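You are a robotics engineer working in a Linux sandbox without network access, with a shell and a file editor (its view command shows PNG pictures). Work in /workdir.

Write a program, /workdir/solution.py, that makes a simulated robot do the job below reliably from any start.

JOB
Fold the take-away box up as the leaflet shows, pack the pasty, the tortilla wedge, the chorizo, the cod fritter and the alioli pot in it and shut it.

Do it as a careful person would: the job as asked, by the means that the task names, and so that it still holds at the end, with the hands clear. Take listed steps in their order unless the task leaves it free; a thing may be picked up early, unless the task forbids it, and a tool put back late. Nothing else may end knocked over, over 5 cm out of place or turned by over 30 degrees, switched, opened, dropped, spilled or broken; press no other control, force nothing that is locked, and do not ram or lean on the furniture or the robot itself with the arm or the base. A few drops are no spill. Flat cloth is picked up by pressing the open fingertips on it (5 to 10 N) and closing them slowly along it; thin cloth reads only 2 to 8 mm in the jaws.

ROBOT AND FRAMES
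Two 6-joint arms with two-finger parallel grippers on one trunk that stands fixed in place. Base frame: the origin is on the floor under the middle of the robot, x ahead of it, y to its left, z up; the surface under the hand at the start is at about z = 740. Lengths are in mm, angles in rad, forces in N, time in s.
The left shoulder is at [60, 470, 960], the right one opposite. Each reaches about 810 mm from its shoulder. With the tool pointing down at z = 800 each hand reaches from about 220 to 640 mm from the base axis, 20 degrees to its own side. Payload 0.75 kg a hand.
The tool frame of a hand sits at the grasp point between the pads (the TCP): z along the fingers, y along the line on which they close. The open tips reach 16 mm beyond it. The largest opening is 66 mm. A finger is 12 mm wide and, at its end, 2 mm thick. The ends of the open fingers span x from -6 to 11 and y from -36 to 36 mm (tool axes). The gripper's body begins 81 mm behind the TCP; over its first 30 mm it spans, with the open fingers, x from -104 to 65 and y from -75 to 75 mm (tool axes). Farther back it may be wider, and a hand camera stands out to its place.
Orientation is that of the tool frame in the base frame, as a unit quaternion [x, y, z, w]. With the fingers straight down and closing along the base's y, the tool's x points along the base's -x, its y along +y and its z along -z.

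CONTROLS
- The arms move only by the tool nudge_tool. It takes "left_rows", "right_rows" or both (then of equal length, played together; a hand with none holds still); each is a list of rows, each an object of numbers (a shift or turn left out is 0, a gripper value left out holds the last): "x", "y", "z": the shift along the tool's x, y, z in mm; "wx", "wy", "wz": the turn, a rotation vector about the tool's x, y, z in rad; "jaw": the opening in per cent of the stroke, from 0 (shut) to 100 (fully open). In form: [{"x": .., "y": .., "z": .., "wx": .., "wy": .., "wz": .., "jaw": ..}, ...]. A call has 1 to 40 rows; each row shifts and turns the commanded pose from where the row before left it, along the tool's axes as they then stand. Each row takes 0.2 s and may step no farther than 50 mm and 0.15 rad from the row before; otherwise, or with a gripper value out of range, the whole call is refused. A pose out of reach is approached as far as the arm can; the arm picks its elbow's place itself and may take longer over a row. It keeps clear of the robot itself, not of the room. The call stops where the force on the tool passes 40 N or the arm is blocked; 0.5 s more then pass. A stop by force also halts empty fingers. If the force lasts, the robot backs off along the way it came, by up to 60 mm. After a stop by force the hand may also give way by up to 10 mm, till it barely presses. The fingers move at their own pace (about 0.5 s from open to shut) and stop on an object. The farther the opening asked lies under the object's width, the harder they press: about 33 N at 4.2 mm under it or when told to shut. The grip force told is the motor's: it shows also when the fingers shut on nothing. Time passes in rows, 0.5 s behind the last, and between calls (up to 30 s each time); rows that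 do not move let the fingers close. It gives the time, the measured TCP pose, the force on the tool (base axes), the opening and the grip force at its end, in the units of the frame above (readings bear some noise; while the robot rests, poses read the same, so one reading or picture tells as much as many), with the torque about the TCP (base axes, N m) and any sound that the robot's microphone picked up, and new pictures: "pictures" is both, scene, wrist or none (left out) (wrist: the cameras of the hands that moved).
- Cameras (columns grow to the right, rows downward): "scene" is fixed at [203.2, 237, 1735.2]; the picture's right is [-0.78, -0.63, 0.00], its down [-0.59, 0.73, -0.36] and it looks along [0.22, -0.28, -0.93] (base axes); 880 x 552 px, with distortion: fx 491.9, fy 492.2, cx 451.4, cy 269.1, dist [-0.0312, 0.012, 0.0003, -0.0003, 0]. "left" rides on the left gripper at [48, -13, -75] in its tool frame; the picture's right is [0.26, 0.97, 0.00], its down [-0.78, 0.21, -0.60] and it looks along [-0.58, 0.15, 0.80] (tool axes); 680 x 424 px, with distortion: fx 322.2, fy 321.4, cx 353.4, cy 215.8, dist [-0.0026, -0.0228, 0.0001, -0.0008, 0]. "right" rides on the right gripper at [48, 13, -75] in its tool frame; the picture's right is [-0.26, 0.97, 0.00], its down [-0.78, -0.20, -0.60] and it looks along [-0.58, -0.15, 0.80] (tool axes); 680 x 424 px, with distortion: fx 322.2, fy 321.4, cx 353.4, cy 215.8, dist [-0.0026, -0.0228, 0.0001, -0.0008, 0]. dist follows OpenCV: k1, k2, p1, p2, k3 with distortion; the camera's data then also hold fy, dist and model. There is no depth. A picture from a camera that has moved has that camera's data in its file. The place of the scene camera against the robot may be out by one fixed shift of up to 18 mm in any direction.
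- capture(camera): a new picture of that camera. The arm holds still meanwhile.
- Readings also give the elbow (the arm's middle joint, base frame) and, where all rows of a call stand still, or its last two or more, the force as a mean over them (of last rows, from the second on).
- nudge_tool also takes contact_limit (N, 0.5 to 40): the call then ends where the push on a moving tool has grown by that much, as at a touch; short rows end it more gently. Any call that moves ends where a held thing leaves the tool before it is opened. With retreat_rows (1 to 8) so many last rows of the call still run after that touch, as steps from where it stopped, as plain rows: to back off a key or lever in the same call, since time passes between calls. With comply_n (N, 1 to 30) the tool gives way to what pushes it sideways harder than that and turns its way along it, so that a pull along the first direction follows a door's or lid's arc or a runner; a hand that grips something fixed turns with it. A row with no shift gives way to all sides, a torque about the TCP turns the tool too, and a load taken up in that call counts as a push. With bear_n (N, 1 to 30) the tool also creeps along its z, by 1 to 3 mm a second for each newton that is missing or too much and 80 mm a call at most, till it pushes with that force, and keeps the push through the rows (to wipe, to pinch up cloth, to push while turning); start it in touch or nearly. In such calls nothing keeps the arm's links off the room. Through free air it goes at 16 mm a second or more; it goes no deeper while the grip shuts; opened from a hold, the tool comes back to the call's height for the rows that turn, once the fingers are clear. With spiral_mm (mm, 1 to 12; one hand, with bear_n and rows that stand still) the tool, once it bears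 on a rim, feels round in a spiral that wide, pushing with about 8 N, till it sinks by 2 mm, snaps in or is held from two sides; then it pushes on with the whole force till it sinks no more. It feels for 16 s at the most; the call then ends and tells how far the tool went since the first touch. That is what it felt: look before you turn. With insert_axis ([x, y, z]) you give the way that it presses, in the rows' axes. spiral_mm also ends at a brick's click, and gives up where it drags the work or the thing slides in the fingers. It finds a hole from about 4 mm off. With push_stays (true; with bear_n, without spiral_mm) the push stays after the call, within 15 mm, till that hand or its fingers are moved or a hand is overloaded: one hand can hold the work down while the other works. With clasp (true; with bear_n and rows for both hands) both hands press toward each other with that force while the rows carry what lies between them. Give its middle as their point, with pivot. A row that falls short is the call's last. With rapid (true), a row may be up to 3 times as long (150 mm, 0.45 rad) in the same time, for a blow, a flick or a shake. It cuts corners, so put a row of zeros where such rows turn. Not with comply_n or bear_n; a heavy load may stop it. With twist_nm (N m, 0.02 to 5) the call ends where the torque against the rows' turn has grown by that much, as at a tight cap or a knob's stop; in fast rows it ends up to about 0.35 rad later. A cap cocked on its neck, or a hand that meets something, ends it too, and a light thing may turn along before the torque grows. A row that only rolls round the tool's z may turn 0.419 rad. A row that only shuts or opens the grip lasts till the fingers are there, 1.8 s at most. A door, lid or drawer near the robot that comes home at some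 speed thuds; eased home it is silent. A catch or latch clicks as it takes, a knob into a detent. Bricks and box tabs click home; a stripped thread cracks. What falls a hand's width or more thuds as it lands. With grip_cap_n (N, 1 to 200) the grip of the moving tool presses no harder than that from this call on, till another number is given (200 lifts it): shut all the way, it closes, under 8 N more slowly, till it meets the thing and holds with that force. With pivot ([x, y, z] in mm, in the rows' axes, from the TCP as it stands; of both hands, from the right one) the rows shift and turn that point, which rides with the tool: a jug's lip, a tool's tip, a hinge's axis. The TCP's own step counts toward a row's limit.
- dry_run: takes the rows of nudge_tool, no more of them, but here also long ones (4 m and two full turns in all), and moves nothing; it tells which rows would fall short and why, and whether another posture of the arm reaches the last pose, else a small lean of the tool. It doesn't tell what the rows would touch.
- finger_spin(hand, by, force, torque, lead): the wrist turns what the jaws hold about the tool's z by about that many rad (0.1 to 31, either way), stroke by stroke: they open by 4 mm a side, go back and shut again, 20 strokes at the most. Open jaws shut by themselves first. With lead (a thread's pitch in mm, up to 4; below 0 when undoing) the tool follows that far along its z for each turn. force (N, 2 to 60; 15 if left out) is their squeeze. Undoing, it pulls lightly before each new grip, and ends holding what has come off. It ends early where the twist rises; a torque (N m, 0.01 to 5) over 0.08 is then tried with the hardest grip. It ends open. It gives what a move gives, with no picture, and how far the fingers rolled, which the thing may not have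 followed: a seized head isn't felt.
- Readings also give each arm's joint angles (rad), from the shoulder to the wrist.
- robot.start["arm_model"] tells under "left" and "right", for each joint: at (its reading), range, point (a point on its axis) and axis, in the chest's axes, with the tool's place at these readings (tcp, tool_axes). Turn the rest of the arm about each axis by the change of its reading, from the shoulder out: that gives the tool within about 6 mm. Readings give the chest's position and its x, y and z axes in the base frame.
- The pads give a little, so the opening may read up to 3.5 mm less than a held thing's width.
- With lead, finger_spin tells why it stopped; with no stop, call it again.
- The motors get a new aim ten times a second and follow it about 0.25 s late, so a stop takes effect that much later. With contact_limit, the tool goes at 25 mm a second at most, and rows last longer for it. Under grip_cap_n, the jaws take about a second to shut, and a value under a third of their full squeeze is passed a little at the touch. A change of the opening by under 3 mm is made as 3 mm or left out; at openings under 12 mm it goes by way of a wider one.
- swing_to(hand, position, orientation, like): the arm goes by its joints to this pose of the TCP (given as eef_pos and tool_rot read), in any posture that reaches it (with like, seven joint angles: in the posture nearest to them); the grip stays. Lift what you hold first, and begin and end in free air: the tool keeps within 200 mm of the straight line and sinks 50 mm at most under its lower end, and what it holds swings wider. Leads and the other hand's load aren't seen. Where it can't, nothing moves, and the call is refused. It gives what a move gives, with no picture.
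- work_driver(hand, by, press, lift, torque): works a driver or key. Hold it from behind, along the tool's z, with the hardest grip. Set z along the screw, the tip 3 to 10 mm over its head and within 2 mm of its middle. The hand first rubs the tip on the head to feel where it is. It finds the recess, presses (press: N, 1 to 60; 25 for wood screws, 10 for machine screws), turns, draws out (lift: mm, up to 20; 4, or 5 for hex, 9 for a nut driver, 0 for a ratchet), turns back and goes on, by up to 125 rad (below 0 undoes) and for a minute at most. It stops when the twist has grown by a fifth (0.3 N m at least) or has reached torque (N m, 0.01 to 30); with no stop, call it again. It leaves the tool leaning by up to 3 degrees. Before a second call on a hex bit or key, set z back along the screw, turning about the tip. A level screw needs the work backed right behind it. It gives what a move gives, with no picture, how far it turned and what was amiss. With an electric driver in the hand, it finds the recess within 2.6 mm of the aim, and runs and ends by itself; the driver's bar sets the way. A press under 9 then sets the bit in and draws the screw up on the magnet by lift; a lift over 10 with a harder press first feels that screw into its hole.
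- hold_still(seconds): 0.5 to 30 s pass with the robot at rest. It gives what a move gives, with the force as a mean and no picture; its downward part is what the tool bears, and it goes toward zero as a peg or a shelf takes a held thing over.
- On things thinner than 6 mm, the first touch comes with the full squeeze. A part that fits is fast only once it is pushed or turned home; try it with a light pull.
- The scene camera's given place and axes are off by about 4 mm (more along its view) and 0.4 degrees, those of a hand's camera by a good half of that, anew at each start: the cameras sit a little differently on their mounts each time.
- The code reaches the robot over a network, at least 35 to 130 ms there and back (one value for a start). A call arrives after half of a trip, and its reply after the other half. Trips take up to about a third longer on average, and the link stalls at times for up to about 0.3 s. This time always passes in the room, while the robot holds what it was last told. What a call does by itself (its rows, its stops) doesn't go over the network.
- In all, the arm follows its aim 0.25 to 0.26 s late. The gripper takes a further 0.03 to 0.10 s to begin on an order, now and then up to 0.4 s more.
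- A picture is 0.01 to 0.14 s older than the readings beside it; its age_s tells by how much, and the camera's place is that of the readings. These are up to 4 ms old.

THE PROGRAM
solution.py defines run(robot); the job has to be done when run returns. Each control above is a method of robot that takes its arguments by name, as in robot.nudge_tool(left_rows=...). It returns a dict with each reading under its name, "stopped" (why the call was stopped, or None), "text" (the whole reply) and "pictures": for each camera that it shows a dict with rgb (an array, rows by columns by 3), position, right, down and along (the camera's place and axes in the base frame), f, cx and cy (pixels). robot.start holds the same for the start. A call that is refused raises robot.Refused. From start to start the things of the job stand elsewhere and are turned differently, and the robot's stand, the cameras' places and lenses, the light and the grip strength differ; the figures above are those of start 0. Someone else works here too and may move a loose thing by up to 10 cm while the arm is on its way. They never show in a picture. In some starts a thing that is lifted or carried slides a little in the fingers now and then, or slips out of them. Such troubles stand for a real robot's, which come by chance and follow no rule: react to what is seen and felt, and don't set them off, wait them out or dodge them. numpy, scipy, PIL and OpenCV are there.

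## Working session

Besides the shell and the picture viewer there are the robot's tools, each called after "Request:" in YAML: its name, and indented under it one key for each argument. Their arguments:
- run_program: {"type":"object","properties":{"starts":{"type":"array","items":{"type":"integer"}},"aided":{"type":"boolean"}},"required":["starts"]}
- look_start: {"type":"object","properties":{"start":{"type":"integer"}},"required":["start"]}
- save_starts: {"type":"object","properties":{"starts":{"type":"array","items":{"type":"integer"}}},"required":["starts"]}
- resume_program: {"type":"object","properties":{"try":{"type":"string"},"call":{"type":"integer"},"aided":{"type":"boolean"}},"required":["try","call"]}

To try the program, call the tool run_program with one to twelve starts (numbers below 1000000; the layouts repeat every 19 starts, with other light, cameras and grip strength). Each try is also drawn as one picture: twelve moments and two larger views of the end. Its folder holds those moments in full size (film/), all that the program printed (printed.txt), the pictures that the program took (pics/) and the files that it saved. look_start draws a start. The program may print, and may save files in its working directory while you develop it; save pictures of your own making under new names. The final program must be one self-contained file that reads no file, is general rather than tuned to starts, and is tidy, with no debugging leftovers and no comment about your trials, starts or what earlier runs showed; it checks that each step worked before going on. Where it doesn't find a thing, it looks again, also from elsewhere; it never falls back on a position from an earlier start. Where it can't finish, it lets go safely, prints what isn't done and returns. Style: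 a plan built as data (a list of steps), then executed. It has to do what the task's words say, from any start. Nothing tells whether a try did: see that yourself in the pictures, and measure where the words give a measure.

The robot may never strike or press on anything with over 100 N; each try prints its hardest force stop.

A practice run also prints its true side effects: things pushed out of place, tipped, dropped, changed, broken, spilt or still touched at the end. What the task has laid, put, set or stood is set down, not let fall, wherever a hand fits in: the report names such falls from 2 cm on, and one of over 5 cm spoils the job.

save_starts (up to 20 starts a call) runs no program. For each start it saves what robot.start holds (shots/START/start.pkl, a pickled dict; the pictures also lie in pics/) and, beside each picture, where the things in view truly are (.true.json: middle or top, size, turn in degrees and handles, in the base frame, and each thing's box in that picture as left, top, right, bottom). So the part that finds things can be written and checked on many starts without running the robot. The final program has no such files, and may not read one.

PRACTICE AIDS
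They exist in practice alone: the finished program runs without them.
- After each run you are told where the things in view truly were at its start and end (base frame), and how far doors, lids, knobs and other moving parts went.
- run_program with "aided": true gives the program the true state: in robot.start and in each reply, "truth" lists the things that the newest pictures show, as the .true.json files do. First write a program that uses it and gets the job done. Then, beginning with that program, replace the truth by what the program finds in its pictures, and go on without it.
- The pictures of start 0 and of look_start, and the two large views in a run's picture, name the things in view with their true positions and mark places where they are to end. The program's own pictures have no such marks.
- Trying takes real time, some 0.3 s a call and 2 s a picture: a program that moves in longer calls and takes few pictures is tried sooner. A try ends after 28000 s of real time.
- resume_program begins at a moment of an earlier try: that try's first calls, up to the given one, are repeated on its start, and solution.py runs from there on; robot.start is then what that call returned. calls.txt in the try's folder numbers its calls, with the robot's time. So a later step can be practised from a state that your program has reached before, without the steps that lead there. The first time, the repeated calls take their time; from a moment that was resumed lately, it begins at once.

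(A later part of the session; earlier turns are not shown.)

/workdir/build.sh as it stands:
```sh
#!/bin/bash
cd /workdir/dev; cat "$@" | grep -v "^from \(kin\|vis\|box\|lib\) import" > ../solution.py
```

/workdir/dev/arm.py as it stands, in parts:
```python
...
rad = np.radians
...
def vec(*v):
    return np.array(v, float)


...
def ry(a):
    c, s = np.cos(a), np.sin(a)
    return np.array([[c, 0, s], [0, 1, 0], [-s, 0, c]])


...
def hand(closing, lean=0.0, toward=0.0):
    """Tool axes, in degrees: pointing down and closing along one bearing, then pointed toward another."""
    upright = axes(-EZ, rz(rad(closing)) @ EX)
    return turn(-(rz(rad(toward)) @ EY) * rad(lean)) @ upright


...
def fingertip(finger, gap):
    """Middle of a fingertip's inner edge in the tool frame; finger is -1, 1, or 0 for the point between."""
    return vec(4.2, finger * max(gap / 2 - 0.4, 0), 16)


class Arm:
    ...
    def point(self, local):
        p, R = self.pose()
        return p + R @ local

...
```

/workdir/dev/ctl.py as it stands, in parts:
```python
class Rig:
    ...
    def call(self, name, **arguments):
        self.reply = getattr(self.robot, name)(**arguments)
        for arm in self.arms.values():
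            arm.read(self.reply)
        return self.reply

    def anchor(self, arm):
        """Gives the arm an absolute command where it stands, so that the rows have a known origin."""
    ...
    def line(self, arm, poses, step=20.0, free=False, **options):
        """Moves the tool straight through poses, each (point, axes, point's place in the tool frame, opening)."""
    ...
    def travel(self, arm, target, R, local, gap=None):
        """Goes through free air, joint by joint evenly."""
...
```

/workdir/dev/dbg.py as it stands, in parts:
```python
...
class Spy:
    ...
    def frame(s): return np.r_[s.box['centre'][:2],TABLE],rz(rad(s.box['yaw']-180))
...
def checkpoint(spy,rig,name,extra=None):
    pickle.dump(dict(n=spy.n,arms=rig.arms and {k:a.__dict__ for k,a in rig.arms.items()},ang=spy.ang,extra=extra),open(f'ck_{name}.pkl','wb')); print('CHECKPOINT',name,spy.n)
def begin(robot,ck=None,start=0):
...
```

Request:
run_program:
  starts: [0]
  aided: true

```text
start 0: the program ran to its end; ended at 63 s after 24 calls; force stops 0; side effects: none; picture: runs/011_start0/film.png
truly, at the start (base frame, mm): take-away box middle [458.0, 229.0, 741.0], turned 180.0 degrees; pasty middle [328.0, -305.0, 754.0], turned -86.0 degrees; take-away box inside top [458.0, 227.0, 743.0], turned 180.0 degrees; tortilla wedge middle [390.0, -305.0, 757.0], turned -90.0 degrees; chorizo middle [452.0, -305.0, 756.0], turned -96.0 degrees; cod fritter middle [510.0, -305.0, 758.0], turned -82.0 degrees; alioli pot middle [572.0, -305.0, 759.0], turned -90.0 degrees; black order tray middle [450.0, -305.0, 746.0], turned -90.0 degrees; take-away box right back ear middle [338.0, 104.0, 741.0], turned to 0.0 degrees (shut 90.0, open 0.0); take-away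 box right lid wing middle [347.0, -20.0, 741.0], turned to 0.0 degrees (shut 90.0, open 0.0); take-away box lid flap middle [458.0, -133.0, 741.0], turned to 0.0 degrees (shut 90.0, open 0.0); take-away box back wall middle [458.0, 103.0, 741.0], turned to -0.0 degrees (shut 90.0, open 0.0); take-away box lid middle [458.0, -17.0, 741.0], turned to 0.0 degrees (shut 90.0, open 0.0); take-away box right side middle [338.0, 229.0, 741.0], turned to 0.0 degrees (shut 90.0, open 0.0); take-away box left lid wing middle [569.0, -21.0, 741.0], turned to 0.0 degrees (shut 90.0, open 0.0); take-away box left back ear middle [578.0, 104.0, 741.0], turned to 0.0 degrees (shut 90.0, open 0.0)
truly, at the end (base frame, mm): take-away box middle [471.0, 222.0, 742.0], turned -179.0 degrees; pasty middle [328.0, -305.0, 754.0], turned -86.0 degrees; take-away box inside top [471.0, 220.0, 743.0], turned -179.0 degrees; tortilla wedge middle [390.0, -305.0, 757.0], turned -90.0 degrees; chorizo middle [452.0, -305.0, 756.0], turned -96.0 degrees; cod fritter middle [510.0, -305.0, 758.0], turned -82.0 degrees; alioli pot middle [572.0, -305.0, 759.0], turned -90.0 degrees; take-away box right side middle [350.0, 219.0, 742.0], turned to 0.1 degrees (shut 90.0, open 0.0); take-away box right back ear middle [353.0, 94.0, 742.0], turned to 0.0 degrees (shut 90.0, open 0.0); take-away box front wall middle [468.0, 347.0, 742.0], turned to 0.1 degrees (shut 90.0, open 0.0); take-away box back wall middle [474.0, 96.0, 741.0], turned to -0.0 degrees (shut 90.0, open 0.0); take-away box wall top middle [468.0, 375.0, 742.0], turned to -0.0 degrees (shut 90.0, open 0.0); take-away box inner wall middle [467.0, 402.0, 742.0], turned to -0.0 degrees (shut 90.0, open 0.0); take-away box left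 side middle [592.0, 224.0, 742.0], turned to 0.0 degrees (shut 90.0, open 0.0); take-away box right lid wing middle [366.0, -30.0, 742.0], turned to 0.0 degrees (shut 90.0, open 0.0); black order tray middle [450.0, -305.0, 746.0], turned -90.0 degrees
truly, parts that move: take-away box right back ear turns from 90 (shut) to 0 (open) degrees: 0 at the start, 0 to 0 on the way, 0 at the end; take-away box right lid wing turns from 90 (shut) to 0 (open) degrees: 0 at the start, 0 to 0 on the way, 0 at the end; take-away box lid flap turns from 90 (shut) to 0 (open) degrees: 0 at the start, 0 to 0 on the way, 0 at the end; take-away box back wall turns from 90 (shut) to 0 (open) degrees: -0 at the start, -0 to 0.1 on the way, -0 at the end; take-away box lid turns from 90 (shut) to 0 (open) degrees: 0 at the start, 0 to 0 on the way, 0 at the end; take-away box right side turns from 90 (shut) to 0 (open) degrees: 0 at the start, 0 to 10.2 on the way, 0.1 at the end; take-away box left lid wing turns from 90 (shut) to 0 (open) degrees: 0 at the start, 0 to 0 on the way, 0 at the end; take-away box left back ear turns from 90 (shut) to 0 (open) degrees: 0 at the start, 0 to 0 on the way, 0 at the end
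down th 0.0 gap 65.0 Fz 20.8 My -0.36 gf 0.1 in [-82.    3.3] out [-146.2    0.8] rel -0.7
pinch th 0.2 gap 60.8 Fz 15.0 My -0.25 gf 3.8 in [-84.2   3.6] out [-144.1    1.1] rel -0.5
cap th 2.2 gap 60.5 Fz 24.2 My -0.84 gf 25.2 in [-83.9   3.4] out [-143.6    2.4] rel -0.9
th=6 th 5.4 gap 56.6 Fz 22.1 My -0.82 gf 23.1 in [-87.8   3.6] out [-143.6    5.7] rel -0.3
th=12 th 0.1 gap 19.6 Fz 11.1 My -0.26 gf 0.7 in [-94.3   4.1] out [-113.     6.2] rel 4.6
held th 0.1 gap 0.0 Fz 10.0 My -0.17 gf 5.2 in [-97.    3.2] out [-97.    3.2] rel 1.7
back=12 th 0.1 gap 0.0 Fz 9.4 My -0.14 gf 5.0 in [-97.    3.2] out [-97.    3.2] rel 1.7
back=4 th 0.1 gap 0.0 Fz 7.0 My 0.16 gf 4.9 in [-98.3   3.3] out [-98.3   3.3] rel 1.8
open th 0.0 gap 66.1 Fz -6.7 My -0.12 gf 0.2 in [-91.3   6.5] out [-156.6    8.2] rel 6.7
down th 0.0 gap 65.2 Fz 22.8 My -0.5 gf 0.0 in [-83.1   3.3] out [-147.4    0.9] rel -0.6
pinch th 0.3 gap 61.3 Fz 18.0 My -0.59 gf 5.4 in [-84.1   3.6] out [-144.5    1.1] rel -0.7
cap th 2.6 gap 60.8 Fz 19.1 My -0.55 gf 9.3 in [-83.7   3.3] out [-143.7    2.8] rel -0.8
th=10 th 10.2 gap 60.5 Fz 16.9 My -0.8 gf 8.6 in [-83.5   3.7] out [-142.9    9.3] rel -0.6
th=15 th 0.0 gap 46.2 Fz 10.5 My 0.0 gf 0.1 in [-84.9   4.1] out [-129.7   11.2] rel 9.7
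th=20 th 0.0 gap 26.6 Fz 6.3 My -0.26 gf 0.3 in [-88.    3.9] out [-113.1    9.9] rel 8.4
open th 0.1 gap 65.5 Fz -5.6 My -0.05 gf 0.0 in [-88.6   7.3] out [-151.4   22.9] rel 21.3
up th 0.1 gap 65.5 Fz -5.1 My -0.1 gf 0.1 in [-87.9  57.3] out [-150.7   72.7] rel 71.1
later th 0.1 gap 65.5 Fz -2.5 My 0.02 gf 0.0 in [-85.6  62.5] out [-148.6   77.2] rel 75.6
```

```bash
cd /workdir/dev; cat > e2.py <<'E'
def run(robot):
    spy,rig,_=begin(robot); L=rig.left
    def say(tag): 
        B,BR=spy.frame(); th=rad(spy.ang.get('sideN',0)); o=BR.T@(L.point(fingertip(-1,L.gap))-B)
        rel=(o[0]+96.5)*np.sin(th)+(o[2]-1.5)*np.cos(th)
        print(tag,'th %.1f'%np.degrees(th),'gap',L.gap,'Fz',L.force[2],'My',rig.reply['left_moment'][1],'gf',rig.reply['left_gripper_force'],'in',(BR.T@(L.point(fingertip(1,L.gap))-B))[::2],'out',o[::2],'rel %.1f'%rel)
    try:
        rig.anchor(L); rig.call('nudge_tool',left_rows=[{}],pictures='scene')
        for cap,press,ths,back in ((10,-4,(10,15,20,25,30,35,40,45,50),()),):
            B,BR=spy.frame(); W=lambda *v:B+BR@vec(*v)
            H=lambda a:BR@ry(rad(a))@hand(0)
            inner=fingertip(1,66); X=-82.5
            rig.travel(L,W(X,0,40),H(-2),inner,66)
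            rig.line(L,[(W(X,0,10),H(-2),inner,66)],step=8)
            rig.line(L,[(W(X,0,-2),H(-2),inner,66)],step=3); say('down')
            rig.line(L,[(W(X,0,-2),H(-2),fingertip(1,61),0)]*6,grip_cap_n=4); say('pinch')
            g=L.gap; t0=spy.ang['sideN']
            def pose(th,jaw=0):
                e=vec(-96.5-48*np.cos(rad(th))-X,48*np.sin(rad(th))+0.5-3)
                return (W(X,0,press),H(np.degrees(np.arctan2(e[1],-e[0]))+0.6),fingertip(1,g-62+np.linalg.norm(e)),jaw)
            rig.line(L,[pose(2)]*2); rig.line(L,[pose(2)]*2,grip_cap_n=cap); say('cap')
            for th in ths:
                rig.line(L,[pose(th)],step=3); say(f'th={th}')
                if L.gap<40: break
            p=pose(th)
            rig.line(L,[(W(X,0,1),p[1],p[2],66),(W(X,0,6),p[1],fingertip(1,66),66),(W(X,0,6),p[1],fingertip(1,66),66)],step=30); say('open')
        rig.line(L,[(p[0]+vec(-20,0,60),p[1],fingertip(1,66),66)],pictures='both'); say('up')
        rig.call('hold_still',seconds=20); say('later')
    finally: pickle.dump(spy.log,open('log.pkl','wb'))
E
../build.sh arm.py ctl.py dbg.py e2.py
```

```text
(no output)
```

Request:
resume_program:
  try: "010_start0"
  call: 37
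  aided: true

```text
start 0: the program ran to its end; ended at 104 s after 17 calls; force stops 0; side effects: none; picture: runs/012_start0/film.png
truly, at the start (base frame, mm): take-away box middle [458.0, 229.0, 741.0], turned 180.0 degrees; pasty middle [328.0, -305.0, 754.0], turned -86.0 degrees; take-away box inside top [458.0, 227.0, 743.0], turned 180.0 degrees; tortilla wedge middle [390.0, -305.0, 757.0], turned -90.0 degrees; chorizo middle [452.0, -305.0, 756.0], turned -96.0 degrees; cod fritter middle [510.0, -305.0, 758.0], turned -82.0 degrees; alioli pot middle [572.0, -305.0, 759.0], turned -90.0 degrees; black order tray middle [450.0, -305.0, 746.0], turned -90.0 degrees; take-away box right back ear middle [338.0, 104.0, 741.0], turned to 0.0 degrees (shut 90.0, open 0.0); take-away box right lid wing middle [347.0, -20.0, 741.0], turned to 0.0 degrees (shut 90.0, open 0.0); take-away box lid flap middle [458.0, -133.0, 741.0], turned to 0.0 degrees (shut 90.0, open 0.0); take-away box back wall middle [458.0, 103.0, 741.0], turned to -0.0 degrees (shut 90.0, open 0.0); take-away box lid middle [458.0, -17.0, 741.0], turned to 0.0 degrees (shut 90.0, open 0.0); take-away box right side middle [338.0, 229.0, 741.0], turned to 0.0 degrees (shut 90.0, open 0.0); take-away box left lid wing middle [569.0, -21.0, 741.0], turned to 0.0 degrees (shut 90.0, open 0.0); take-away box left back ear middle [578.0, 104.0, 741.0], turned to 0.0 degrees (shut 90.0, open 0.0)
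truly, at the end (base frame, mm): take-away box middle [499.0, 210.0, 742.0], turned -179.0 degrees; pasty middle [328.0, -305.0, 754.0], turned -86.0 degrees; take-away box inside top [499.0, 208.0, 743.0], turned -179.0 degrees; tortilla wedge middle [390.0, -305.0, 757.0], turned -90.0 degrees; chorizo middle [452.0, -305.0, 756.0], turned -96.0 degrees; cod fritter middle [510.0, -305.0, 758.0], turned -82.0 degrees; alioli pot middle [572.0, -305.0, 759.0], turned -90.0 degrees; take-away box right side middle [378.0, 209.0, 747.0], turned to 12.5 degrees (shut 90.0, open 0.0); take-away box right back ear middle [380.0, 84.0, 747.0], turned to 0.1 degrees (shut 90.0, open 0.0); take-away box front wall middle [497.0, 336.0, 742.0], turned to 0.1 degrees (shut 90.0, open 0.0); take-away box back wall middle [500.0, 84.0, 741.0], turned to -0.0 degrees (shut 90.0, open 0.0); take-away box wall top middle [497.0, 363.0, 742.0], turned to -0.0 degrees (shut 90.0, open 0.0); take-away box inner wall middle [497.0, 390.0, 742.0], turned to -0.0 degrees (shut 90.0, open 0.0); black order tray middle [450.0, -305.0, 746.0], turned -90.0 degrees; take-away box right lid wing middle [390.0, -41.0, 742.0], turned to 0.0 degrees (shut 90.0, open 0.0); take-away box left side middle [619.0, 211.0, 742.0], turned to 0.1 degrees (shut 90.0, open 0.0)
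truly, parts that move: take-away box right back ear turns from 90 (shut) to 0 (open) degrees: 0 at the start, 0 to 0.1 on the way, 0.1 at the end; take-away box right lid wing turns from 90 (shut) to 0 (open) degrees: 0 at the start, 0 to 0 on the way, 0 at the end; take-away box lid flap turns from 90 (shut) to 0 (open) degrees: 0 at the start, 0 to 0 on the way, 0 at the end; take-away box back wall turns from 90 (shut) to 0 (open) degrees: -0 at the start, -0 to -0 on the way, -0 at the end; take-away box lid turns from 90 (shut) to 0 (open) degrees: 0 at the start, 0 to 0 on the way, 0 at the end; take-away box right side turns from 90 (shut) to 0 (open) degrees: 0 at the start, 0 to 31.8 on the way, 12.5 at the end; take-away box left lid wing turns from 90 (shut) to 0 (open) degrees: 0 at the start, 0 to 0 on the way, 0 at the end; take-away box left back ear turns from 90 (shut) to 0 (open) degrees: 0 at the start, 0 to 0 on the way, 0 at the end
down th 4.3 gap 65.0 Fz 19.9 My -0.32 gf 0.1 in [-84.2   3.6] out [-148.3    1. ] rel -4.4
pinch th 4.3 gap 60.2 Fz 14.5 My -0.32 gf 4.1 in [-84.5   3.5] out [-143.8    0.8] rel -4.3
cap th 6.8 gap 59.9 Fz 17.5 My -0.22 gf 9.3 in [-84.4   3.6] out [-143.5    2.9] rel -4.2
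th=10 th 14.8 gap 59.4 Fz 16.3 My -0.71 gf 8.0 in [-84.5   3.8] out [-142.8    9.4] rel -4.2
th=15 th 19.8 gap 59.1 Fz 17.4 My -0.77 gf 9.2 in [-84.5   3.7] out [-142.    13.3] rel -4.3
th=20 th 24.3 gap 58.8 Fz 16.6 My -0.81 gf 8.0 in [-84.2   4.1] out [-140.7   17.3] rel -3.8
th=25 th 29.8 gap 58.0 Fz 15.8 My -0.74 gf 8.7 in [-84.1   4. ] out [-138.7   21.1] rel -4.0
th=30 th 31.8 gap 52.4 Fz 14.7 My -0.5 gf 6.3 in [-90.    4.4] out [-138.    23.5] rel -3.1
th=35 th 12.5 gap 32.8 Fz 5.4 My -0.18 gf 0.0 in [-95.8   4.7] out [-124.7   18.5] rel 10.4
open th 12.5 gap 65.5 Fz -4.6 My 0.16 gf 0.1 in [-98.9   8.8] out [-157.1   37.1] rel 21.6
up th 12.5 gap 65.5 Fz -4.5 My -0.17 gf 0.0 in [-117.2   58.2] out [-175.5   86.2] rel 65.6
later th 12.5 gap 65.5 Fz -2.7 My -0.04 gf 0.1 in [-119.3   60.3] out [-177.6   88.3] rel 67.2
```

```bash
cd /workdir; tail -3 runs/012_start0/calls.txt | cut -c1-200; cd dev; cat > e2.py <<'E'
def run(robot):
    spy,rig,_=begin(robot); L=rig.left
    def say(tag): 
        B,BR=spy.frame(); th=rad(spy.ang.get('sideN',0)); o=BR.T@(L.point(fingertip(-1,L.gap))-B)
        rel=(o[0]+96.5)*np.sin(th)+(o[2]-1.5)*np.cos(th)
        print(tag,'th %.1f'%np.degrees(th),'gap',L.gap,'Fz',L.force[2],'My',rig.reply['left_moment'][1],'gf',rig.reply['left_gripper_force'],'in',(BR.T@(L.point(fingertip(1,L.gap))-B))[::2],'out',o[::2],'rel %.1f'%rel)
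    try:
        rig.anchor(L); rig.call('nudge_tool',left_rows=[{}],pictures='scene')
        B,BR=spy.frame(); W=lambda *v:B+BR@vec(*v); H=lambda a:BR@ry(rad(a))@hand(0)
        rig.travel(L,W(0,0,40),H(0),fingertip(0,0),40)
        rig.line(L,[(W(0,0,10),H(0),fingertip(0,0),40),(W(0,0,0),H(0),fingertip(0,0),40),(W(-60,0,0),H(0),fingertip(0,0),40),(W(-60,0,60),H(0),fingertip(0,0),66)],step=8); say('dragged')
        B,BR=spy.frame(); X=-94.5; inner=fingertip(1,66); press=-2
        rig.line(L,[(W(X,0,40),H(0),inner,66),(W(X,0,10),H(0),inner,66)],step=10)
        rig.line(L,[(W(X,0,press),H(0),inner,66)],step=3); say('down')
        rig.line(L,[(W(X,0,press),H(0),fingertip(1,g),g) for g in (60,55,51)],step=10)
        rig.line(L,[(W(X,0,press),H(0),fingertip(1,48),0)]*4,grip_cap_n=8); say('pinch')
        g=L.gap
        for a in (10,20,30,40):
            rig.line(L,[(W(X,0,press),H(a),fingertip(1,g),0)],step=6); say(f'a={a}')
        for a in (30,20,10,0):
            rig.line(L,[(W(X,0,press),H(a),fingertip(1,L.gap-5),0)],step=6); say(f'a={a}')
        rig.line(L,[(W(X,0,5),H(0),fingertip(1,g),g) for g in (40,55,66,66)],step=10); say('open')
        checkpoint(spy,rig,'open')
        for cap in (1,2,3,4,5,6,8,10,14):
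            rig.line(L,[(W(X,0,2),H(0),fingertip(1,max(min(L.gap,45)-5,3)),0)]*6,step=30,grip_cap_n=cap); say(f'cap={cap}')
        rig.line(L,[(W(X,0,5),H(0),fingertip(1,g),g) for g in (20,40,55,55)],step=10); say('open')
    finally: pickle.dump(spy.log,open('log.pkl','wb'))
E
../build.sh arm.py ctl.py dbg.py e2.py
```

```text
52 81.9 s nudge_tool
53 83.1 s nudge_tool
54 103.7 s hold_still
```

Request:
resume_program:
  try: "012_start0"
  call: 53
  aided: true

```text
start 0: the program ran to its end; ended at 132 s after 27 calls; force stops 0; side effects: tapas box right side is still touched; picture: runs/013_start0/film.png
truly, at the start (base frame, mm): take-away box middle [458.0, 229.0, 741.0], turned 180.0 degrees; pasty middle [328.0, -305.0, 754.0], turned -86.0 degrees; take-away box inside top [458.0, 227.0, 743.0], turned 180.0 degrees; tortilla wedge middle [390.0, -305.0, 757.0], turned -90.0 degrees; chorizo middle [452.0, -305.0, 756.0], turned -96.0 degrees; cod fritter middle [510.0, -305.0, 758.0], turned -82.0 degrees; alioli pot middle [572.0, -305.0, 759.0], turned -90.0 degrees; black order tray middle [450.0, -305.0, 746.0], turned -90.0 degrees; take-away box right back ear middle [338.0, 104.0, 741.0], turned to 0.0 degrees (shut 90.0, open 0.0); take-away box right lid wing middle [347.0, -20.0, 741.0], turned to 0.0 degrees (shut 90.0, open 0.0); take-away box lid flap middle [458.0, -133.0, 741.0], turned to 0.0 degrees (shut 90.0, open 0.0); take-away box back wall middle [458.0, 103.0, 741.0], turned to -0.0 degrees (shut 90.0, open 0.0); take-away box lid middle [458.0, -17.0, 741.0], turned to 0.0 degrees (shut 90.0, open 0.0); take-away box right side middle [338.0, 229.0, 741.0], turned to 0.0 degrees (shut 90.0, open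 0.0); take-away box left lid wing middle [569.0, -21.0, 741.0], turned to 0.0 degrees (shut 90.0, open 0.0); take-away box left back ear middle [578.0, 104.0, 741.0], turned to 0.0 degrees (shut 90.0, open 0.0)
truly, at the end (base frame, mm): take-away box middle [484.0, 203.0, 741.0], turned -177.0 degrees; pasty middle [328.0, -305.0, 754.0], turned -86.0 degrees; take-away box inside top [485.0, 202.0, 743.0], turned -177.0 degrees; tortilla wedge middle [390.0, -305.0, 757.0], turned -90.0 degrees; chorizo middle [452.0, -305.0, 756.0], turned -96.0 degrees; cod fritter middle [510.0, -305.0, 758.0], turned -82.0 degrees; alioli pot middle [572.0, -305.0, 759.0], turned -90.0 degrees; take-away box right side middle [365.0, 196.0, 750.0], turned to 19.7 degrees (shut 90.0, open 0.0); take-away box right front ear middle [358.0, 323.0, 750.0], turned to 0.1 degrees (shut 90.0, open 0.0); take-away box right back ear middle [373.0, 71.0, 750.0], turned to 0.1 degrees (shut 90.0, open 0.0); take-away box front wall middle [477.0, 329.0, 742.0], turned to 0.0 degrees (shut 90.0, open 0.0); take-away box back wall middle [492.0, 78.0, 741.0], turned to -0.0 degrees (shut 90.0, open 0.0); take-away box wall top middle [475.0, 356.0, 742.0], turned to 0.0 degrees (shut 90.0, open 0.0); take-away box inner wall middle [474.0, 383.0, 742.0], turned to 0.0 degrees (shut 90.0, open 0.0); take-away box left side middle [605.0, 211.0, 742.0], turned to 0.0 degrees (shut 90.0, open 0.0); take-away box right lid wing middle [389.0, -52.0, 742.0], turned to 0.0 degrees (shut 90.0, open 0.0)
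truly, parts that move: take-away box right back ear turns from 90 (shut) to 0 (open) degrees: 0 at the start, 0 to 0.1 on the way, 0.1 at the end; take-away box right lid wing turns from 90 (shut) to 0 (open) degrees: 0 at the start, 0 to 0 on the way, 0 at the end; take-away box lid flap turns from 90 (shut) to 0 (open) degrees: 0 at the start, 0 to 0 on the way, 0 at the end; take-away box back wall turns from 90 (shut) to 0 (open) degrees: -0 at the start, -0 to -0 on the way, -0 at the end; take-away box lid turns from 90 (shut) to 0 (open) degrees: 0 at the start, 0 to 0 on the way, 0 at the end; take-away box right side turns from 90 (shut) to 0 (open) degrees: 0 at the start, 0 to 51.7 on the way, 19.7 at the end; take-away box left lid wing turns from 90 (shut) to 0 (open) degrees: 0 at the start, 0 to 0 on the way, 0 at the end; take-away box left back ear turns from 90 (shut) to 0 (open) degrees: 0 at the start, 0 to 0 on the way, 0 at the end
dragged th 12.5 gap 65.5 Fz -5.8 My -0.17 gf 0.1 in [ 0.2 60.6] out [-64.5  60.4] rel 64.5
down th 12.5 gap 64.7 Fz 17.5 My -0.3 gf 0.1 in [-94.1   3.4] out [-158.    3.] rel -11.9
pinch th 12.7 gap 49.3 Fz 13.6 My -0.39 gf 8.8 in [-94.1   3.5] out [-142.6    3.2] rel -8.5
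a=10 th 23.5 gap 48.7 Fz 15.5 My -0.51 gf 7.9 in [-94.2   4. ] out [-141.4   12. ] rel -8.3
a=20 th 32.2 gap 44.5 Fz 12.1 My -0.4 gf 8.9 in [-98.5   4.3] out [-139.6   19.1] rel -8.1
a=30 th 42.1 gap 44.8 Fz 11.9 My -0.48 gf 9.2 in [-98.    4.4] out [-136.2   26.3] rel -8.2
a=40 th 51.7 gap 44.8 Fz 10.8 My -0.49 gf 10.0 in [-97.4   4.4] out [-131.3   32.4] rel -8.2
a=30 th 41.4 gap 43.4 Fz 6.0 My 0.1 gf 5.0 in [-99.3   5.5] out [-136.4   26.6] rel -7.5
a=20 th 31.3 gap 41.7 Fz 6.9 My 0.04 gf 5.2 in [-101.    6.] out [-139.5   19.6] rel -6.9
a=10 th 21.6 gap 39.8 Fz 5.0 My 0.09 gf 5.2 in [-103.7    6. ] out [-142.2   12.5] rel -6.6
a=0 th 11.8 gap 39.8 Fz 3.8 My 0.1 gf 5.1 in [-104.4    4.6] out [-143.4    4.5] rel -6.7
open th 17.0 gap 65.8 Fz -4.3 My 0.17 gf 0.0 in [-106.3    6.3] out [-171.3    6.1] rel -17.5
CHECKPOINT open 17
cap=1 th 17.0 gap 44.5 Fz 4.3 My -0.23 gf 1.4 in [-98.3   3.7] out [-142.     3.6] rel -11.3
cap=2 th 17.0 gap 44.5 Fz 5.4 My -0.23 gf 0.9 in [-98.2   3.6] out [-141.9    3.7] rel -11.2
cap=3 th 17.4 gap 43.4 Fz 7.5 My -0.04 gf 4.0 in [-99.6   3.8] out [-142.2    3.7] rel -11.5
cap=4 th 17.4 gap 43.4 Fz 7.2 My 0.03 gf 3.4 in [-99.5   3.8] out [-142.1    3.7] rel -11.5
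cap=5 th 17.4 gap 43.4 Fz 7.1 My 0.02 gf 3.2 in [-99.4   3.8] out [-142.     3.7] rel -11.5
cap=6 th 17.4 gap 43.4 Fz 6.2 My 0.0 gf 3.7 in [-99.4   3.8] out [-142.     3.7] rel -11.5
cap=8 th 17.6 gap 43.1 Fz 5.4 My -0.29 gf 6.6 in [-99.6   4. ] out [-141.9    3.9] rel -11.4
cap=10 th 17.9 gap 42.3 Fz 7.7 My -0.29 gf 7.9 in [-100.     4.1] out [-141.5    4.1] rel -11.4
cap=14 th 18.8 gap 39.5 Fz 8.9 My -0.35 gf 12.3 in [-103.     4.8] out [-141.7    4.7] rel -11.5
open th 19.7 gap 55.4 Fz -4.5 My 0.17 gf 0.6 in [-102.6    5.9] out [-157.2    5.4] rel -16.8
```

```bash
cd /workdir/dev; cat > e2.py <<'E'
def run(robot):
    spy,rig,_=begin(robot,'013_start0/ck_open.pkl'); L=rig.left
    def say(tag): 
        B,BR=spy.frame(); th=rad(spy.ang.get('sideN',0)); o=BR.T@(L.point(fingertip(-1,L.gap))-B)
        print(tag,'th %.1f'%np.degrees(th),'tilt',spy.box['tilt'],'gap',L.gap,'Fz',L.force[2],'My',rig.reply['left_moment'][1],'gf',rig.reply['left_gripper_force'],'in',(BR.T@(L.point(fingertip(1,L.gap))-B))[::2],'out',o[::2])
    try:
        rig.call('nudge_tool',left_rows=[{}],pictures='scene')
        H=lambda a:BR@ry(rad(a))@hand(0); W=lambda *v:B+BR@vec(*v)
        X=-94; inner=fingertip(1,66); press=-2
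        for top in (40,0,0,10,20,30,40):
            B,BR=spy.frame(); t0=spy.ang['sideN']; g=min(66,48*np.cos(rad(t0))+18)
            rig.line(L,[(W(X+3,0,12),H(0),fingertip(1,g),g),(W(X,0,8),H(0),fingertip(1,g),g)],step=10)
            rig.line(L,[(W(X,0,press),H(0),fingertip(1,g),g)],step=3)
            g2=48*np.cos(rad(t0))+5
            rig.line(L,[(W(X,0,press),H(0),fingertip(1,x),x) for x in np.linspace(g,g2,3)],step=10)
            if t0<30:
                rig.line(L,[(W(X,0,press),H(0),fingertip(1,g2-2),0)]*4,grip_cap_n=8); say('pinch')
                rig.line(L,[(W(X,0,press),H(top),fingertip(1,L.gap),0)],step=6); say(f'a={top}')
            else:
                rig.line(L,[(W(X,0,press),H(0),fingertip(1,g2-2),0)]*4,grip_cap_n=6); say('pinch')
                if t0<50:
                    rig.line(L,[(W(X,0,press),H(20),fingertip(1,L.gap),0)],step=6); say(f'a=20'); top=20
                for k in range(6):
                    if L.gap<6: break
                    rig.line(L,[(W(X,0,press),H(0 if t0>=50 else 20),fingertip(1,max(L.gap-10,2)),0)]*3,step=10,grip_cap_n=8); say('closing')
                rig.line(L,[(W(X,0,press+2),H(top),fingertip(1,3),0)],step=6); say(f'a={top}')
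            g=L.gap
            rig.line(L,[(W(X+1,0,5),H(top),fingertip(1,x),x) for x in np.linspace(g+4,max(g+12,45),4)],step=10)
            g=L.gap
            rig.line(L,[(W(X+8,0,8),H(top),fingertip(1,g+10),g+10),(W(X+8,0,12),H(0),fingertip(1,66),66)],step=10); say('REST')
        rig.call('hold_still',seconds=20); say('later')
        rig.line(L,[(W(X+8,0,100),H(0),fingertip(1,66),66)],pictures='both')
    finally: pickle.dump(spy.log,open('log.pkl','wb'))
E
../build.sh arm.py ctl.py dbg.py e2.py
```

```text
(no output)
```

Request:
resume_program:
  try: "013_start0"
  call: 70
  aided: true

```text
start 0: the program ran to its end; ended at 215 s after 52 calls; force stops 0; side effects: none; picture: runs/014_start0/film.png
truly, at the start (base frame, mm): take-away box middle [458.0, 229.0, 741.0], turned 180.0 degrees; pasty middle [328.0, -305.0, 754.0], turned -86.0 degrees; take-away box inside top [458.0, 227.0, 743.0], turned 180.0 degrees; tortilla wedge middle [390.0, -305.0, 757.0], turned -90.0 degrees; chorizo middle [452.0, -305.0, 756.0], turned -96.0 degrees; cod fritter middle [510.0, -305.0, 758.0], turned -82.0 degrees; alioli pot middle [572.0, -305.0, 759.0], turned -90.0 degrees; black order tray middle [450.0, -305.0, 746.0], turned -90.0 degrees; take-away box right back ear middle [338.0, 104.0, 741.0], turned to 0.0 degrees (shut 90.0, open 0.0); take-away box right lid wing middle [347.0, -20.0, 741.0], turned to 0.0 degrees (shut 90.0, open 0.0); take-away box lid flap middle [458.0, -133.0, 741.0], turned to 0.0 degrees (shut 90.0, open 0.0); take-away box back wall middle [458.0, 103.0, 741.0], turned to -0.0 degrees (shut 90.0, open 0.0); take-away box lid middle [458.0, -17.0, 741.0], turned to 0.0 degrees (shut 90.0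, open 0.0); take-away box right side middle [338.0, 229.0, 741.0], turned to 0.0 degrees (shut 90.0, open 0.0); take-away box left lid wing middle [569.0, -21.0, 741.0], turned to 0.0 degrees (shut 90.0, open 0.0); take-away box left back ear middle [578.0, 104.0, 741.0], turned to 0.0 degrees (shut 90.0, open 0.0)
truly, at the end (base frame, mm): take-away box middle [522.0, 186.0, 742.0], turned 180.0 degrees; pasty middle [328.0, -305.0, 754.0], turned -86.0 degrees; take-away box inside top [522.0, 184.0, 743.0], turned 180.0 degrees; tortilla wedge middle [390.0, -305.0, 757.0], turned -90.0 degrees; chorizo middle [452.0, -305.0, 756.0], turned -96.0 degrees; cod fritter middle [510.0, -305.0, 758.0], turned -82.0 degrees; alioli pot middle [572.0, -305.0, 759.0], turned -90.0 degrees; take-away box right side middle [405.0, 186.0, 754.0], turned to 31.4 degrees (shut 90.0, open 0.0); take-away box right back ear middle [405.0, 61.0, 754.0], turned to 0.1 degrees (shut 90.0, open 0.0); take-away box right front ear middle [405.0, 314.0, 754.0], turned to 0.1 degrees (shut 90.0, open 0.0); take-away box back wall middle [522.0, 60.0, 742.0], turned to 0.0 degrees (shut 90.0, open 0.0); take-away box front wall middle [522.0, 312.0, 742.0], turned to 0.0 degrees (shut 90.0, open 0.0); take-away box wall top middle [522.0, 339.0, 742.0], turned to 0.0 degrees (shut 90.0, open 0.0); take-away box inner wall middle [522.0, 366.0, 742.0], turned to 0.0 degrees (shut 90.0, open 0.0); black order tray middle [450.0, -305.0, 746.0], turned -90.0 degrees; take-away box left side middle [642.0, 186.0, 742.0], turned to 0.0 degrees (shut 90.0, open 0.0)
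truly, parts that move: take-away box right back ear turns from 90 (shut) to 0 (open) degrees: 0 at the start, 0 to 0.1 on the way, 0.1 at the end; take-away box right lid wing turns from 90 (shut) to 0 (open) degrees: 0 at the start, 0 to 0 on the way, 0 at the end; take-away box lid flap turns from 90 (shut) to 0 (open) degrees: 0 at the start, 0 to 0 on the way, 0 at the end; take-away box back wall turns from 90 (shut) to 0 (open) degrees: -0 at the start, -0 to -0 on the way, 0 at the end; take-away box lid turns from 90 (shut) to 0 (open) degrees: 0 at the start, 0 to 0 on the way, -0 at the end; take-away box right side turns from 90 (shut) to 0 (open) degrees: 0 at the start, 0 to 68.5 on the way, 31.4 at the end; take-away box left lid wing turns from 90 (shut) to 0 (open) degrees: 0 at the start, 0 to 0 on the way, 0 at the end; take-away box left back ear turns from 90 (shut) to 0 (open) degrees: 0 at the start, 0 to 0 on the way, 0 at the end
pinch th 18.2 tilt 0 gap 50.7 Fz 13.6 My -0.24 gf 6.6 in [-91.5   3.6] out [-141.4    3.2]
a=40 th 58.6 tilt 0 gap 42.6 Fz 8.7 My -0.47 gf 7.3 in [-97.    4.6] out [-129.2   31.3]
REST th 25.8 tilt 0 gap 65.8 Fz -4.7 My 0.12 gf 0.0 in [-90.9  12.9] out [-155.8   12.9]
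pinch th 26.2 tilt 0 gap 45.1 Fz 11.7 My -0.33 gf 5.0 in [-93.7   3.6] out [-138.     3.2]
a=0 th 26.2 tilt 0 gap 45.1 Fz 12.8 My -0.37 gf 4.7 in [-93.6   3.6] out [-137.9    3.2]
REST th 26.2 tilt 0 gap 66.1 Fz -5.9 My -0.12 gf 0.0 in [-88.1  11.2] out [-153.4   11.2]
pinch th 26.6 tilt 0 gap 47.3 Fz 14.2 My -0.4 gf 8.0 in [-91.8   3.4] out [-138.3    3.1]
a=0 th 26.6 tilt 0 gap 46.2 Fz 10.6 My -0.32 gf 5.0 in [-92.4   3.5] out [-137.8    3.2]
REST th 26.2 tilt 0 gap 66.1 Fz -4.6 My -0.07 gf 0.1 in [-85.3  13.1] out [-150.6   13.2]
pinch th 26.3 tilt 0 gap 45.9 Fz 12.4 My -0.36 gf 6.1 in [-92.7   3.7] out [-137.8    3.4]
a=10 th 37.2 tilt 0 gap 44.0 Fz 13.0 My -0.43 gf 4.8 in [-94.3   3.8] out [-136.9   11. ]
REST th 26.1 tilt 0 gap 66.1 Fz -6.0 My 0.12 gf 0.1 in [-87.7  11.6] out [-153.    11.7]
pinch th 26.9 tilt 0 gap 45.1 Fz 12.6 My -0.38 gf 4.9 in [-94.2   3.7] out [-138.5    3.4]
a=20 th 47.7 tilt 0 gap 40.3 Fz 10.6 My -0.48 gf 5.3 in [-97.9   4.2] out [-135.1   17.5]
REST th 26.1 tilt 0 gap 65.8 Fz -4.5 My 0.12 gf 0.0 in [-88.7  12.5] out [-153.7   12.4]
pinch th 26.7 tilt 0 gap 44.2 Fz 13.1 My -0.36 gf 5.4 in [-94.6   3.6] out [-138.     3.4]
a=30 th 57.5 tilt 0 gap 39.8 Fz 10.8 My -0.41 gf 6.8 in [-97.6   4.6] out [-131.5   23.9]
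REST th 27.1 tilt 0 gap 66.1 Fz -4.4 My 0.14 gf 0.1 in [-91.5  13.2] out [-156.7   13.2]
pinch th 27.6 tilt 0 gap 45.4 Fz 10.1 My -0.31 gf 4.7 in [-93.8   3.5] out [-138.4    3.5]
a=40 th 68.5 tilt 0 gap 38.9 Fz 9.0 My -0.36 gf 4.5 in [-97.3   5. ] out [-126.5   29.4]
REST th 31.4 tilt 0 gap 66.1 Fz -5.4 My 0.18 gf 0.0 in [-91.7  12.9] out [-157.    12.9]
later th 31.4 tilt 0 gap 66.1 Fz -2.5 My 0.06 gf 0.1 in [-92.1  15.1] out [-157.4   14.7]
```

```bash
cd /workdir
cd dev; cat > e2.py <<'E'
def run(robot):
    spy,rig,_=begin(robot); L=rig.left
    def say(tag): 
        B,BR=spy.frame(); th=rad(spy.ang.get('sideN',0)); o=BR.T@(L.point(fingertip(-1,L.gap))-B)
        rel=(o[0]+96.5)*np.sin(th)+(o[2]-1.5)*np.cos(th)
        print(tag,'th %.1f'%np.degrees(th),'gap',L.gap,'Fz',L.force[2],'My',rig.reply['left_moment'][1],'gf',rig.reply['left_gripper_force'],'in',(BR.T@(L.point(fingertip(1,L.gap))-B))[::2],'out',o[::2],'rel %.1f'%rel)
    try:
        rig.anchor(L)
        H=lambda a:BR@ry(rad(a))@hand(0); W=lambda *v:B+BR@vec(*v)
        for X,cap,press in ((-94,5,-2),(-94,9,-3),(-100,9,-3)):
            B,BR=spy.frame(); g=144.5+X+8; a0=-3
            rig.travel(L,W(X,0,30),H(a0),fingertip(1,g),g)
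            rig.line(L,[(W(X,0,8),H(a0),fingertip(1,g),g)],step=8)
            rig.line(L,[(W(X,0,press),H(a0),fingertip(1,g),g)],step=3); say('down')
            rig.line(L,[(W(X,0,press),H(a0),fingertip(1,x),x) for x in (g-3,g-6)]+[(W(X,0,press),H(a0),fingertip(1,g-8),0)]*4,grip_cap_n=cap); say('pinch')
            g=L.gap
            for a in (0,5,10,15,20,30,45):
                rig.line(L,[(W(X,0,press),H(a),fingertip(1,g),0)],step=5); say(f'a={a}')
                if L.gap<g-9: break
            ok=L.gap>g-9
            rig.line(L,[(W(X+1,0,6),H(a),fingertip(1,60),60)]*3,step=30); say('open')
            rig.line(L,[(W(X+1,0,50),H(a),fingertip(1,60),60)],step=30); say('open')
            if ok: break
    finally: pickle.dump(spy.log,open('log.pkl','wb'))
E
../build.sh arm.py ctl.py dbg.py e2.py
```

```text
(no output)
```

Request:
run_program:
  starts: [0]
  aided: true

```text
start 0: the program ran to its end; ended at 47 s after 29 calls; force stops 0; side effects: none; picture: runs/015_start0/film.png
truly, at the start (base frame, mm): take-away box middle [458.0, 229.0, 741.0], turned 180.0 degrees; pasty middle [328.0, -305.0, 754.0], turned -86.0 degrees; take-away box inside top [458.0, 227.0, 743.0], turned 180.0 degrees; tortilla wedge middle [390.0, -305.0, 757.0], turned -90.0 degrees; chorizo middle [452.0, -305.0, 756.0], turned -96.0 degrees; cod fritter middle [510.0, -305.0, 758.0], turned -82.0 degrees; alioli pot middle [572.0, -305.0, 759.0], turned -90.0 degrees; black order tray middle [450.0, -305.0, 746.0], turned -90.0 degrees; take-away box right back ear middle [338.0, 104.0, 741.0], turned to 0.0 degrees (shut 90.0, open 0.0); take-away box right lid wing middle [347.0, -20.0, 741.0], turned to 0.0 degrees (shut 90.0, open 0.0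); take-away box lid flap middle [458.0, -133.0, 741.0], turned to 0.0 degrees (shut 90.0, open 0.0); take-away box back wall middle [458.0, 103.0, 741.0], turned to -0.0 degrees (shut 90.0, open 0.0); take-away box lid middle [458.0, -17.0, 741.0], turned to 0.0 degrees (shut 90.0, open 0.0); take-away box right side middle [338.0, 229.0, 741.0], turned to 0.0 degrees (shut 90.0, open 0.0); take-away box left lid wing middle [569.0, -21.0, 741.0], turned to 0.0 degrees (shut 90.0, open 0.0); take-away box left back ear middle [578.0, 104.0, 741.0], turned to 0.0 degrees (shut 90.0, open 0.0)
truly, at the end (base frame, mm): take-away box middle [473.0, 219.0, 742.0], turned -179.0 degrees; pasty middle [328.0, -305.0, 754.0], turned -86.0 degrees; take-away box inside top [473.0, 217.0, 743.0], turned -179.0 degrees; tortilla wedge middle [390.0, -305.0, 757.0], turned -90.0 degrees; chorizo middle [452.0, -305.0, 756.0], turned -96.0 degrees; cod fritter middle [510.0, -305.0, 758.0], turned -82.0 degrees; alioli pot middle [572.0, -305.0, 759.0], turned -90.0 degrees; take-away box right side middle [353.0, 218.0, 742.0], turned to 0.0 degrees (shut 90.0, open 0.0); take-away box right back ear middle [354.0, 93.0, 742.0], turned to 0.1 degrees (shut 90.0, open 0.0); take-away box right front ear middle [351.0, 345.0, 742.0], turned to 0.1 degrees (shut 90.0, open 0.0); take-away box back wall middle [475.0, 93.0, 741.0], turned to -0.0 degrees (shut 90.0, open 0.0); take-away box front wall middle [472.0, 345.0, 742.0], turned to 0.0 degrees (shut 90.0, open 0.0); take-away box wall top middle [471.0, 372.0, 742.0], turned to -0.0 degrees (shut 90.0, open 0.0); take-away box inner wall middle [471.0, 399.0, 742.0], turned to -0.0 degrees (shut 90.0, open 0.0); take-away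 box right lid wing middle [365.0, -32.0, 742.0], turned to 0.0 degrees (shut 90.0, open 0.0); take-away box left side middle [594.0, 221.0, 742.0], turned to 0.0 degrees (shut 90.0, open 0.0)
truly, parts that move: take-away box right back ear turns from 90 (shut) to 0 (open) degrees: 0 at the start, 0 to 0.1 on the way, 0.1 at the end; take-away box right lid wing turns from 90 (shut) to 0 (open) degrees: 0 at the start, 0 to 0 on the way, 0 at the end; take-away box lid flap turns from 90 (shut) to 0 (open) degrees: 0 at the start, 0 to 0 on the way, 0 at the end; take-away box back wall turns from 90 (shut) to 0 (open) degrees: -0 at the start, -0 to -0 on the way, -0 at the end; take-away box lid turns from 90 (shut) to 0 (open) degrees: 0 at the start, 0 to 0 on the way, 0 at the end; take-away box right side turns from 90 (shut) to 0 (open) degrees: 0 at the start, 0 to 13.7 on the way, 0 at the end; take-away box left lid wing turns from 90 (shut) to 0 (open) degrees: 0 at the start, 0 to 0 on the way, 0 at the end; take-away box left back ear turns from 90 (shut) to 0 (open) degrees: 0 at the start, 0 to 0 on the way, 0 at the end
down th 0.0 gap 57.4 Fz 21.2 My 0.07 gf 0.1 in [-94.2   3.5] out [-150.7    0.4] rel -1.1
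pinch th 0.0 gap 50.7 Fz 16.2 My -0.45 gf 6.6 in [-94.9   3.4] out [-144.7    0.5] rel -1.0
a=0 th 3.1 gap 50.7 Fz 14.8 My -0.51 gf 6.9 in [-94.5   3.6] out [-144.4    3.2] rel -0.9
a=5 th 8.6 gap 50.4 Fz 14.6 My -0.62 gf 6.4 in [-94.4   3.5] out [-143.8    7.5] rel -1.1
a=10 th 0.0 gap 37.0 Fz 8.5 My -0.14 gf 0.9 in [-95.7   3.8] out [-131.4    9.8] rel 8.3
open th 0.0 gap 59.9 Fz -4.5 My 0.15 gf 0.1 in [-98.9   7. ] out [-157.1   17.5] rel 16.0
open th 0.0 gap 59.9 Fz -5.9 My -0.11 gf 0.0 in [-97.6  51.4] out [-155.9   61.3] rel 59.8
down th 0.0 gap 59.9 Fz 21.2 My 0.79 gf 0.6 in [-93.9   3.5] out [-152.9    0.2] rel -1.3
pinch th 0.2 gap 51.0 Fz 19.3 My -0.46 gf 9.2 in [-93.6   3.5] out [-143.7    0.6] rel -1.0
a=0 th 2.9 gap 50.7 Fz 18.5 My -0.67 gf 8.7 in [-94.5   3.5] out [-144.4    2.9] rel -1.0
a=5 th 8.4 gap 50.7 Fz 14.7 My -0.66 gf 8.6 in [-94.4   3.8] out [-144.2    7.5] rel -1.1
a=10 th 13.7 gap 50.4 Fz 14.9 My -0.71 gf 7.6 in [-94.3   3.7] out [-143.2   11.8] rel -1.1
a=15 th 0.0 gap 30.0 Fz 6.4 My 0.02 gf 0.2 in [-96.3   3.8] out [-124.6   11.1] rel 9.6
open th 0.1 gap 60.2 Fz -4.9 My -0.08 gf 0.1 in [-97.2   7. ] out [-154.6   22.3] rel 20.7
open th 0.1 gap 60.2 Fz -5.8 My -0.08 gf 0.1 in [-96.8  50.4] out [-154.2   66. ] rel 64.4
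down th 0.0 gap 53.8 Fz 23.2 My 0.62 gf 0.9 in [-98.8   3.4] out [-151.7    0.1] rel -1.4
pinch th -0.0 gap 44.5 Fz 19.5 My -0.49 gf 5.8 in [-100.3    3.4] out [-143.9    0.6] rel -0.9
a=0 th 3.0 gap 44.5 Fz 19.4 My -0.63 gf 6.4 in [-100.5    3.7] out [-144.2    3.2] rel -0.8
a=5 th 7.8 gap 44.5 Fz 19.5 My -0.68 gf 6.3 in [-100.1    3.8] out [-143.7    7.1] rel -0.9
a=10 th 0.0 gap 30.8 Fz 11.0 My -0.33 gf 0.1 in [-100.3    3.8] out [-129.9    8.5] rel 7.0
open th 0.0 gap 60.2 Fz -5.8 My -0.17 gf 0.1 in [-104.4    6.6] out [-163.    16.7] rel 15.2
open th 0.0 gap 60.2 Fz -6.3 My -0.1 gf 0.0 in [-105.6   49.3] out [-164.1   59.7] rel 58.2
```

```bash
cd /workdir/dev; sed -i 's/((-94,5,-2),(-94,9,-3),(-100,9,-3))/((-94,13,-4),(-95,18,-5))/; s/for a in (0,5,10,15,20,30,45):/for a in (0,10,14,18,22,26,30,45):/' e2.py; sed -i 's/grip_cap_n=cap); say(.pinch.)/grip_cap_n=4); rig.line(L,[(W(X,0,press),H(-1),fingertip(1,L.gap),0)]*2,grip_cap_n=cap); say("pinch")/' e2.py; ../build.sh arm.py ctl.py dbg.py e2.py
```

```text
(no output)
```

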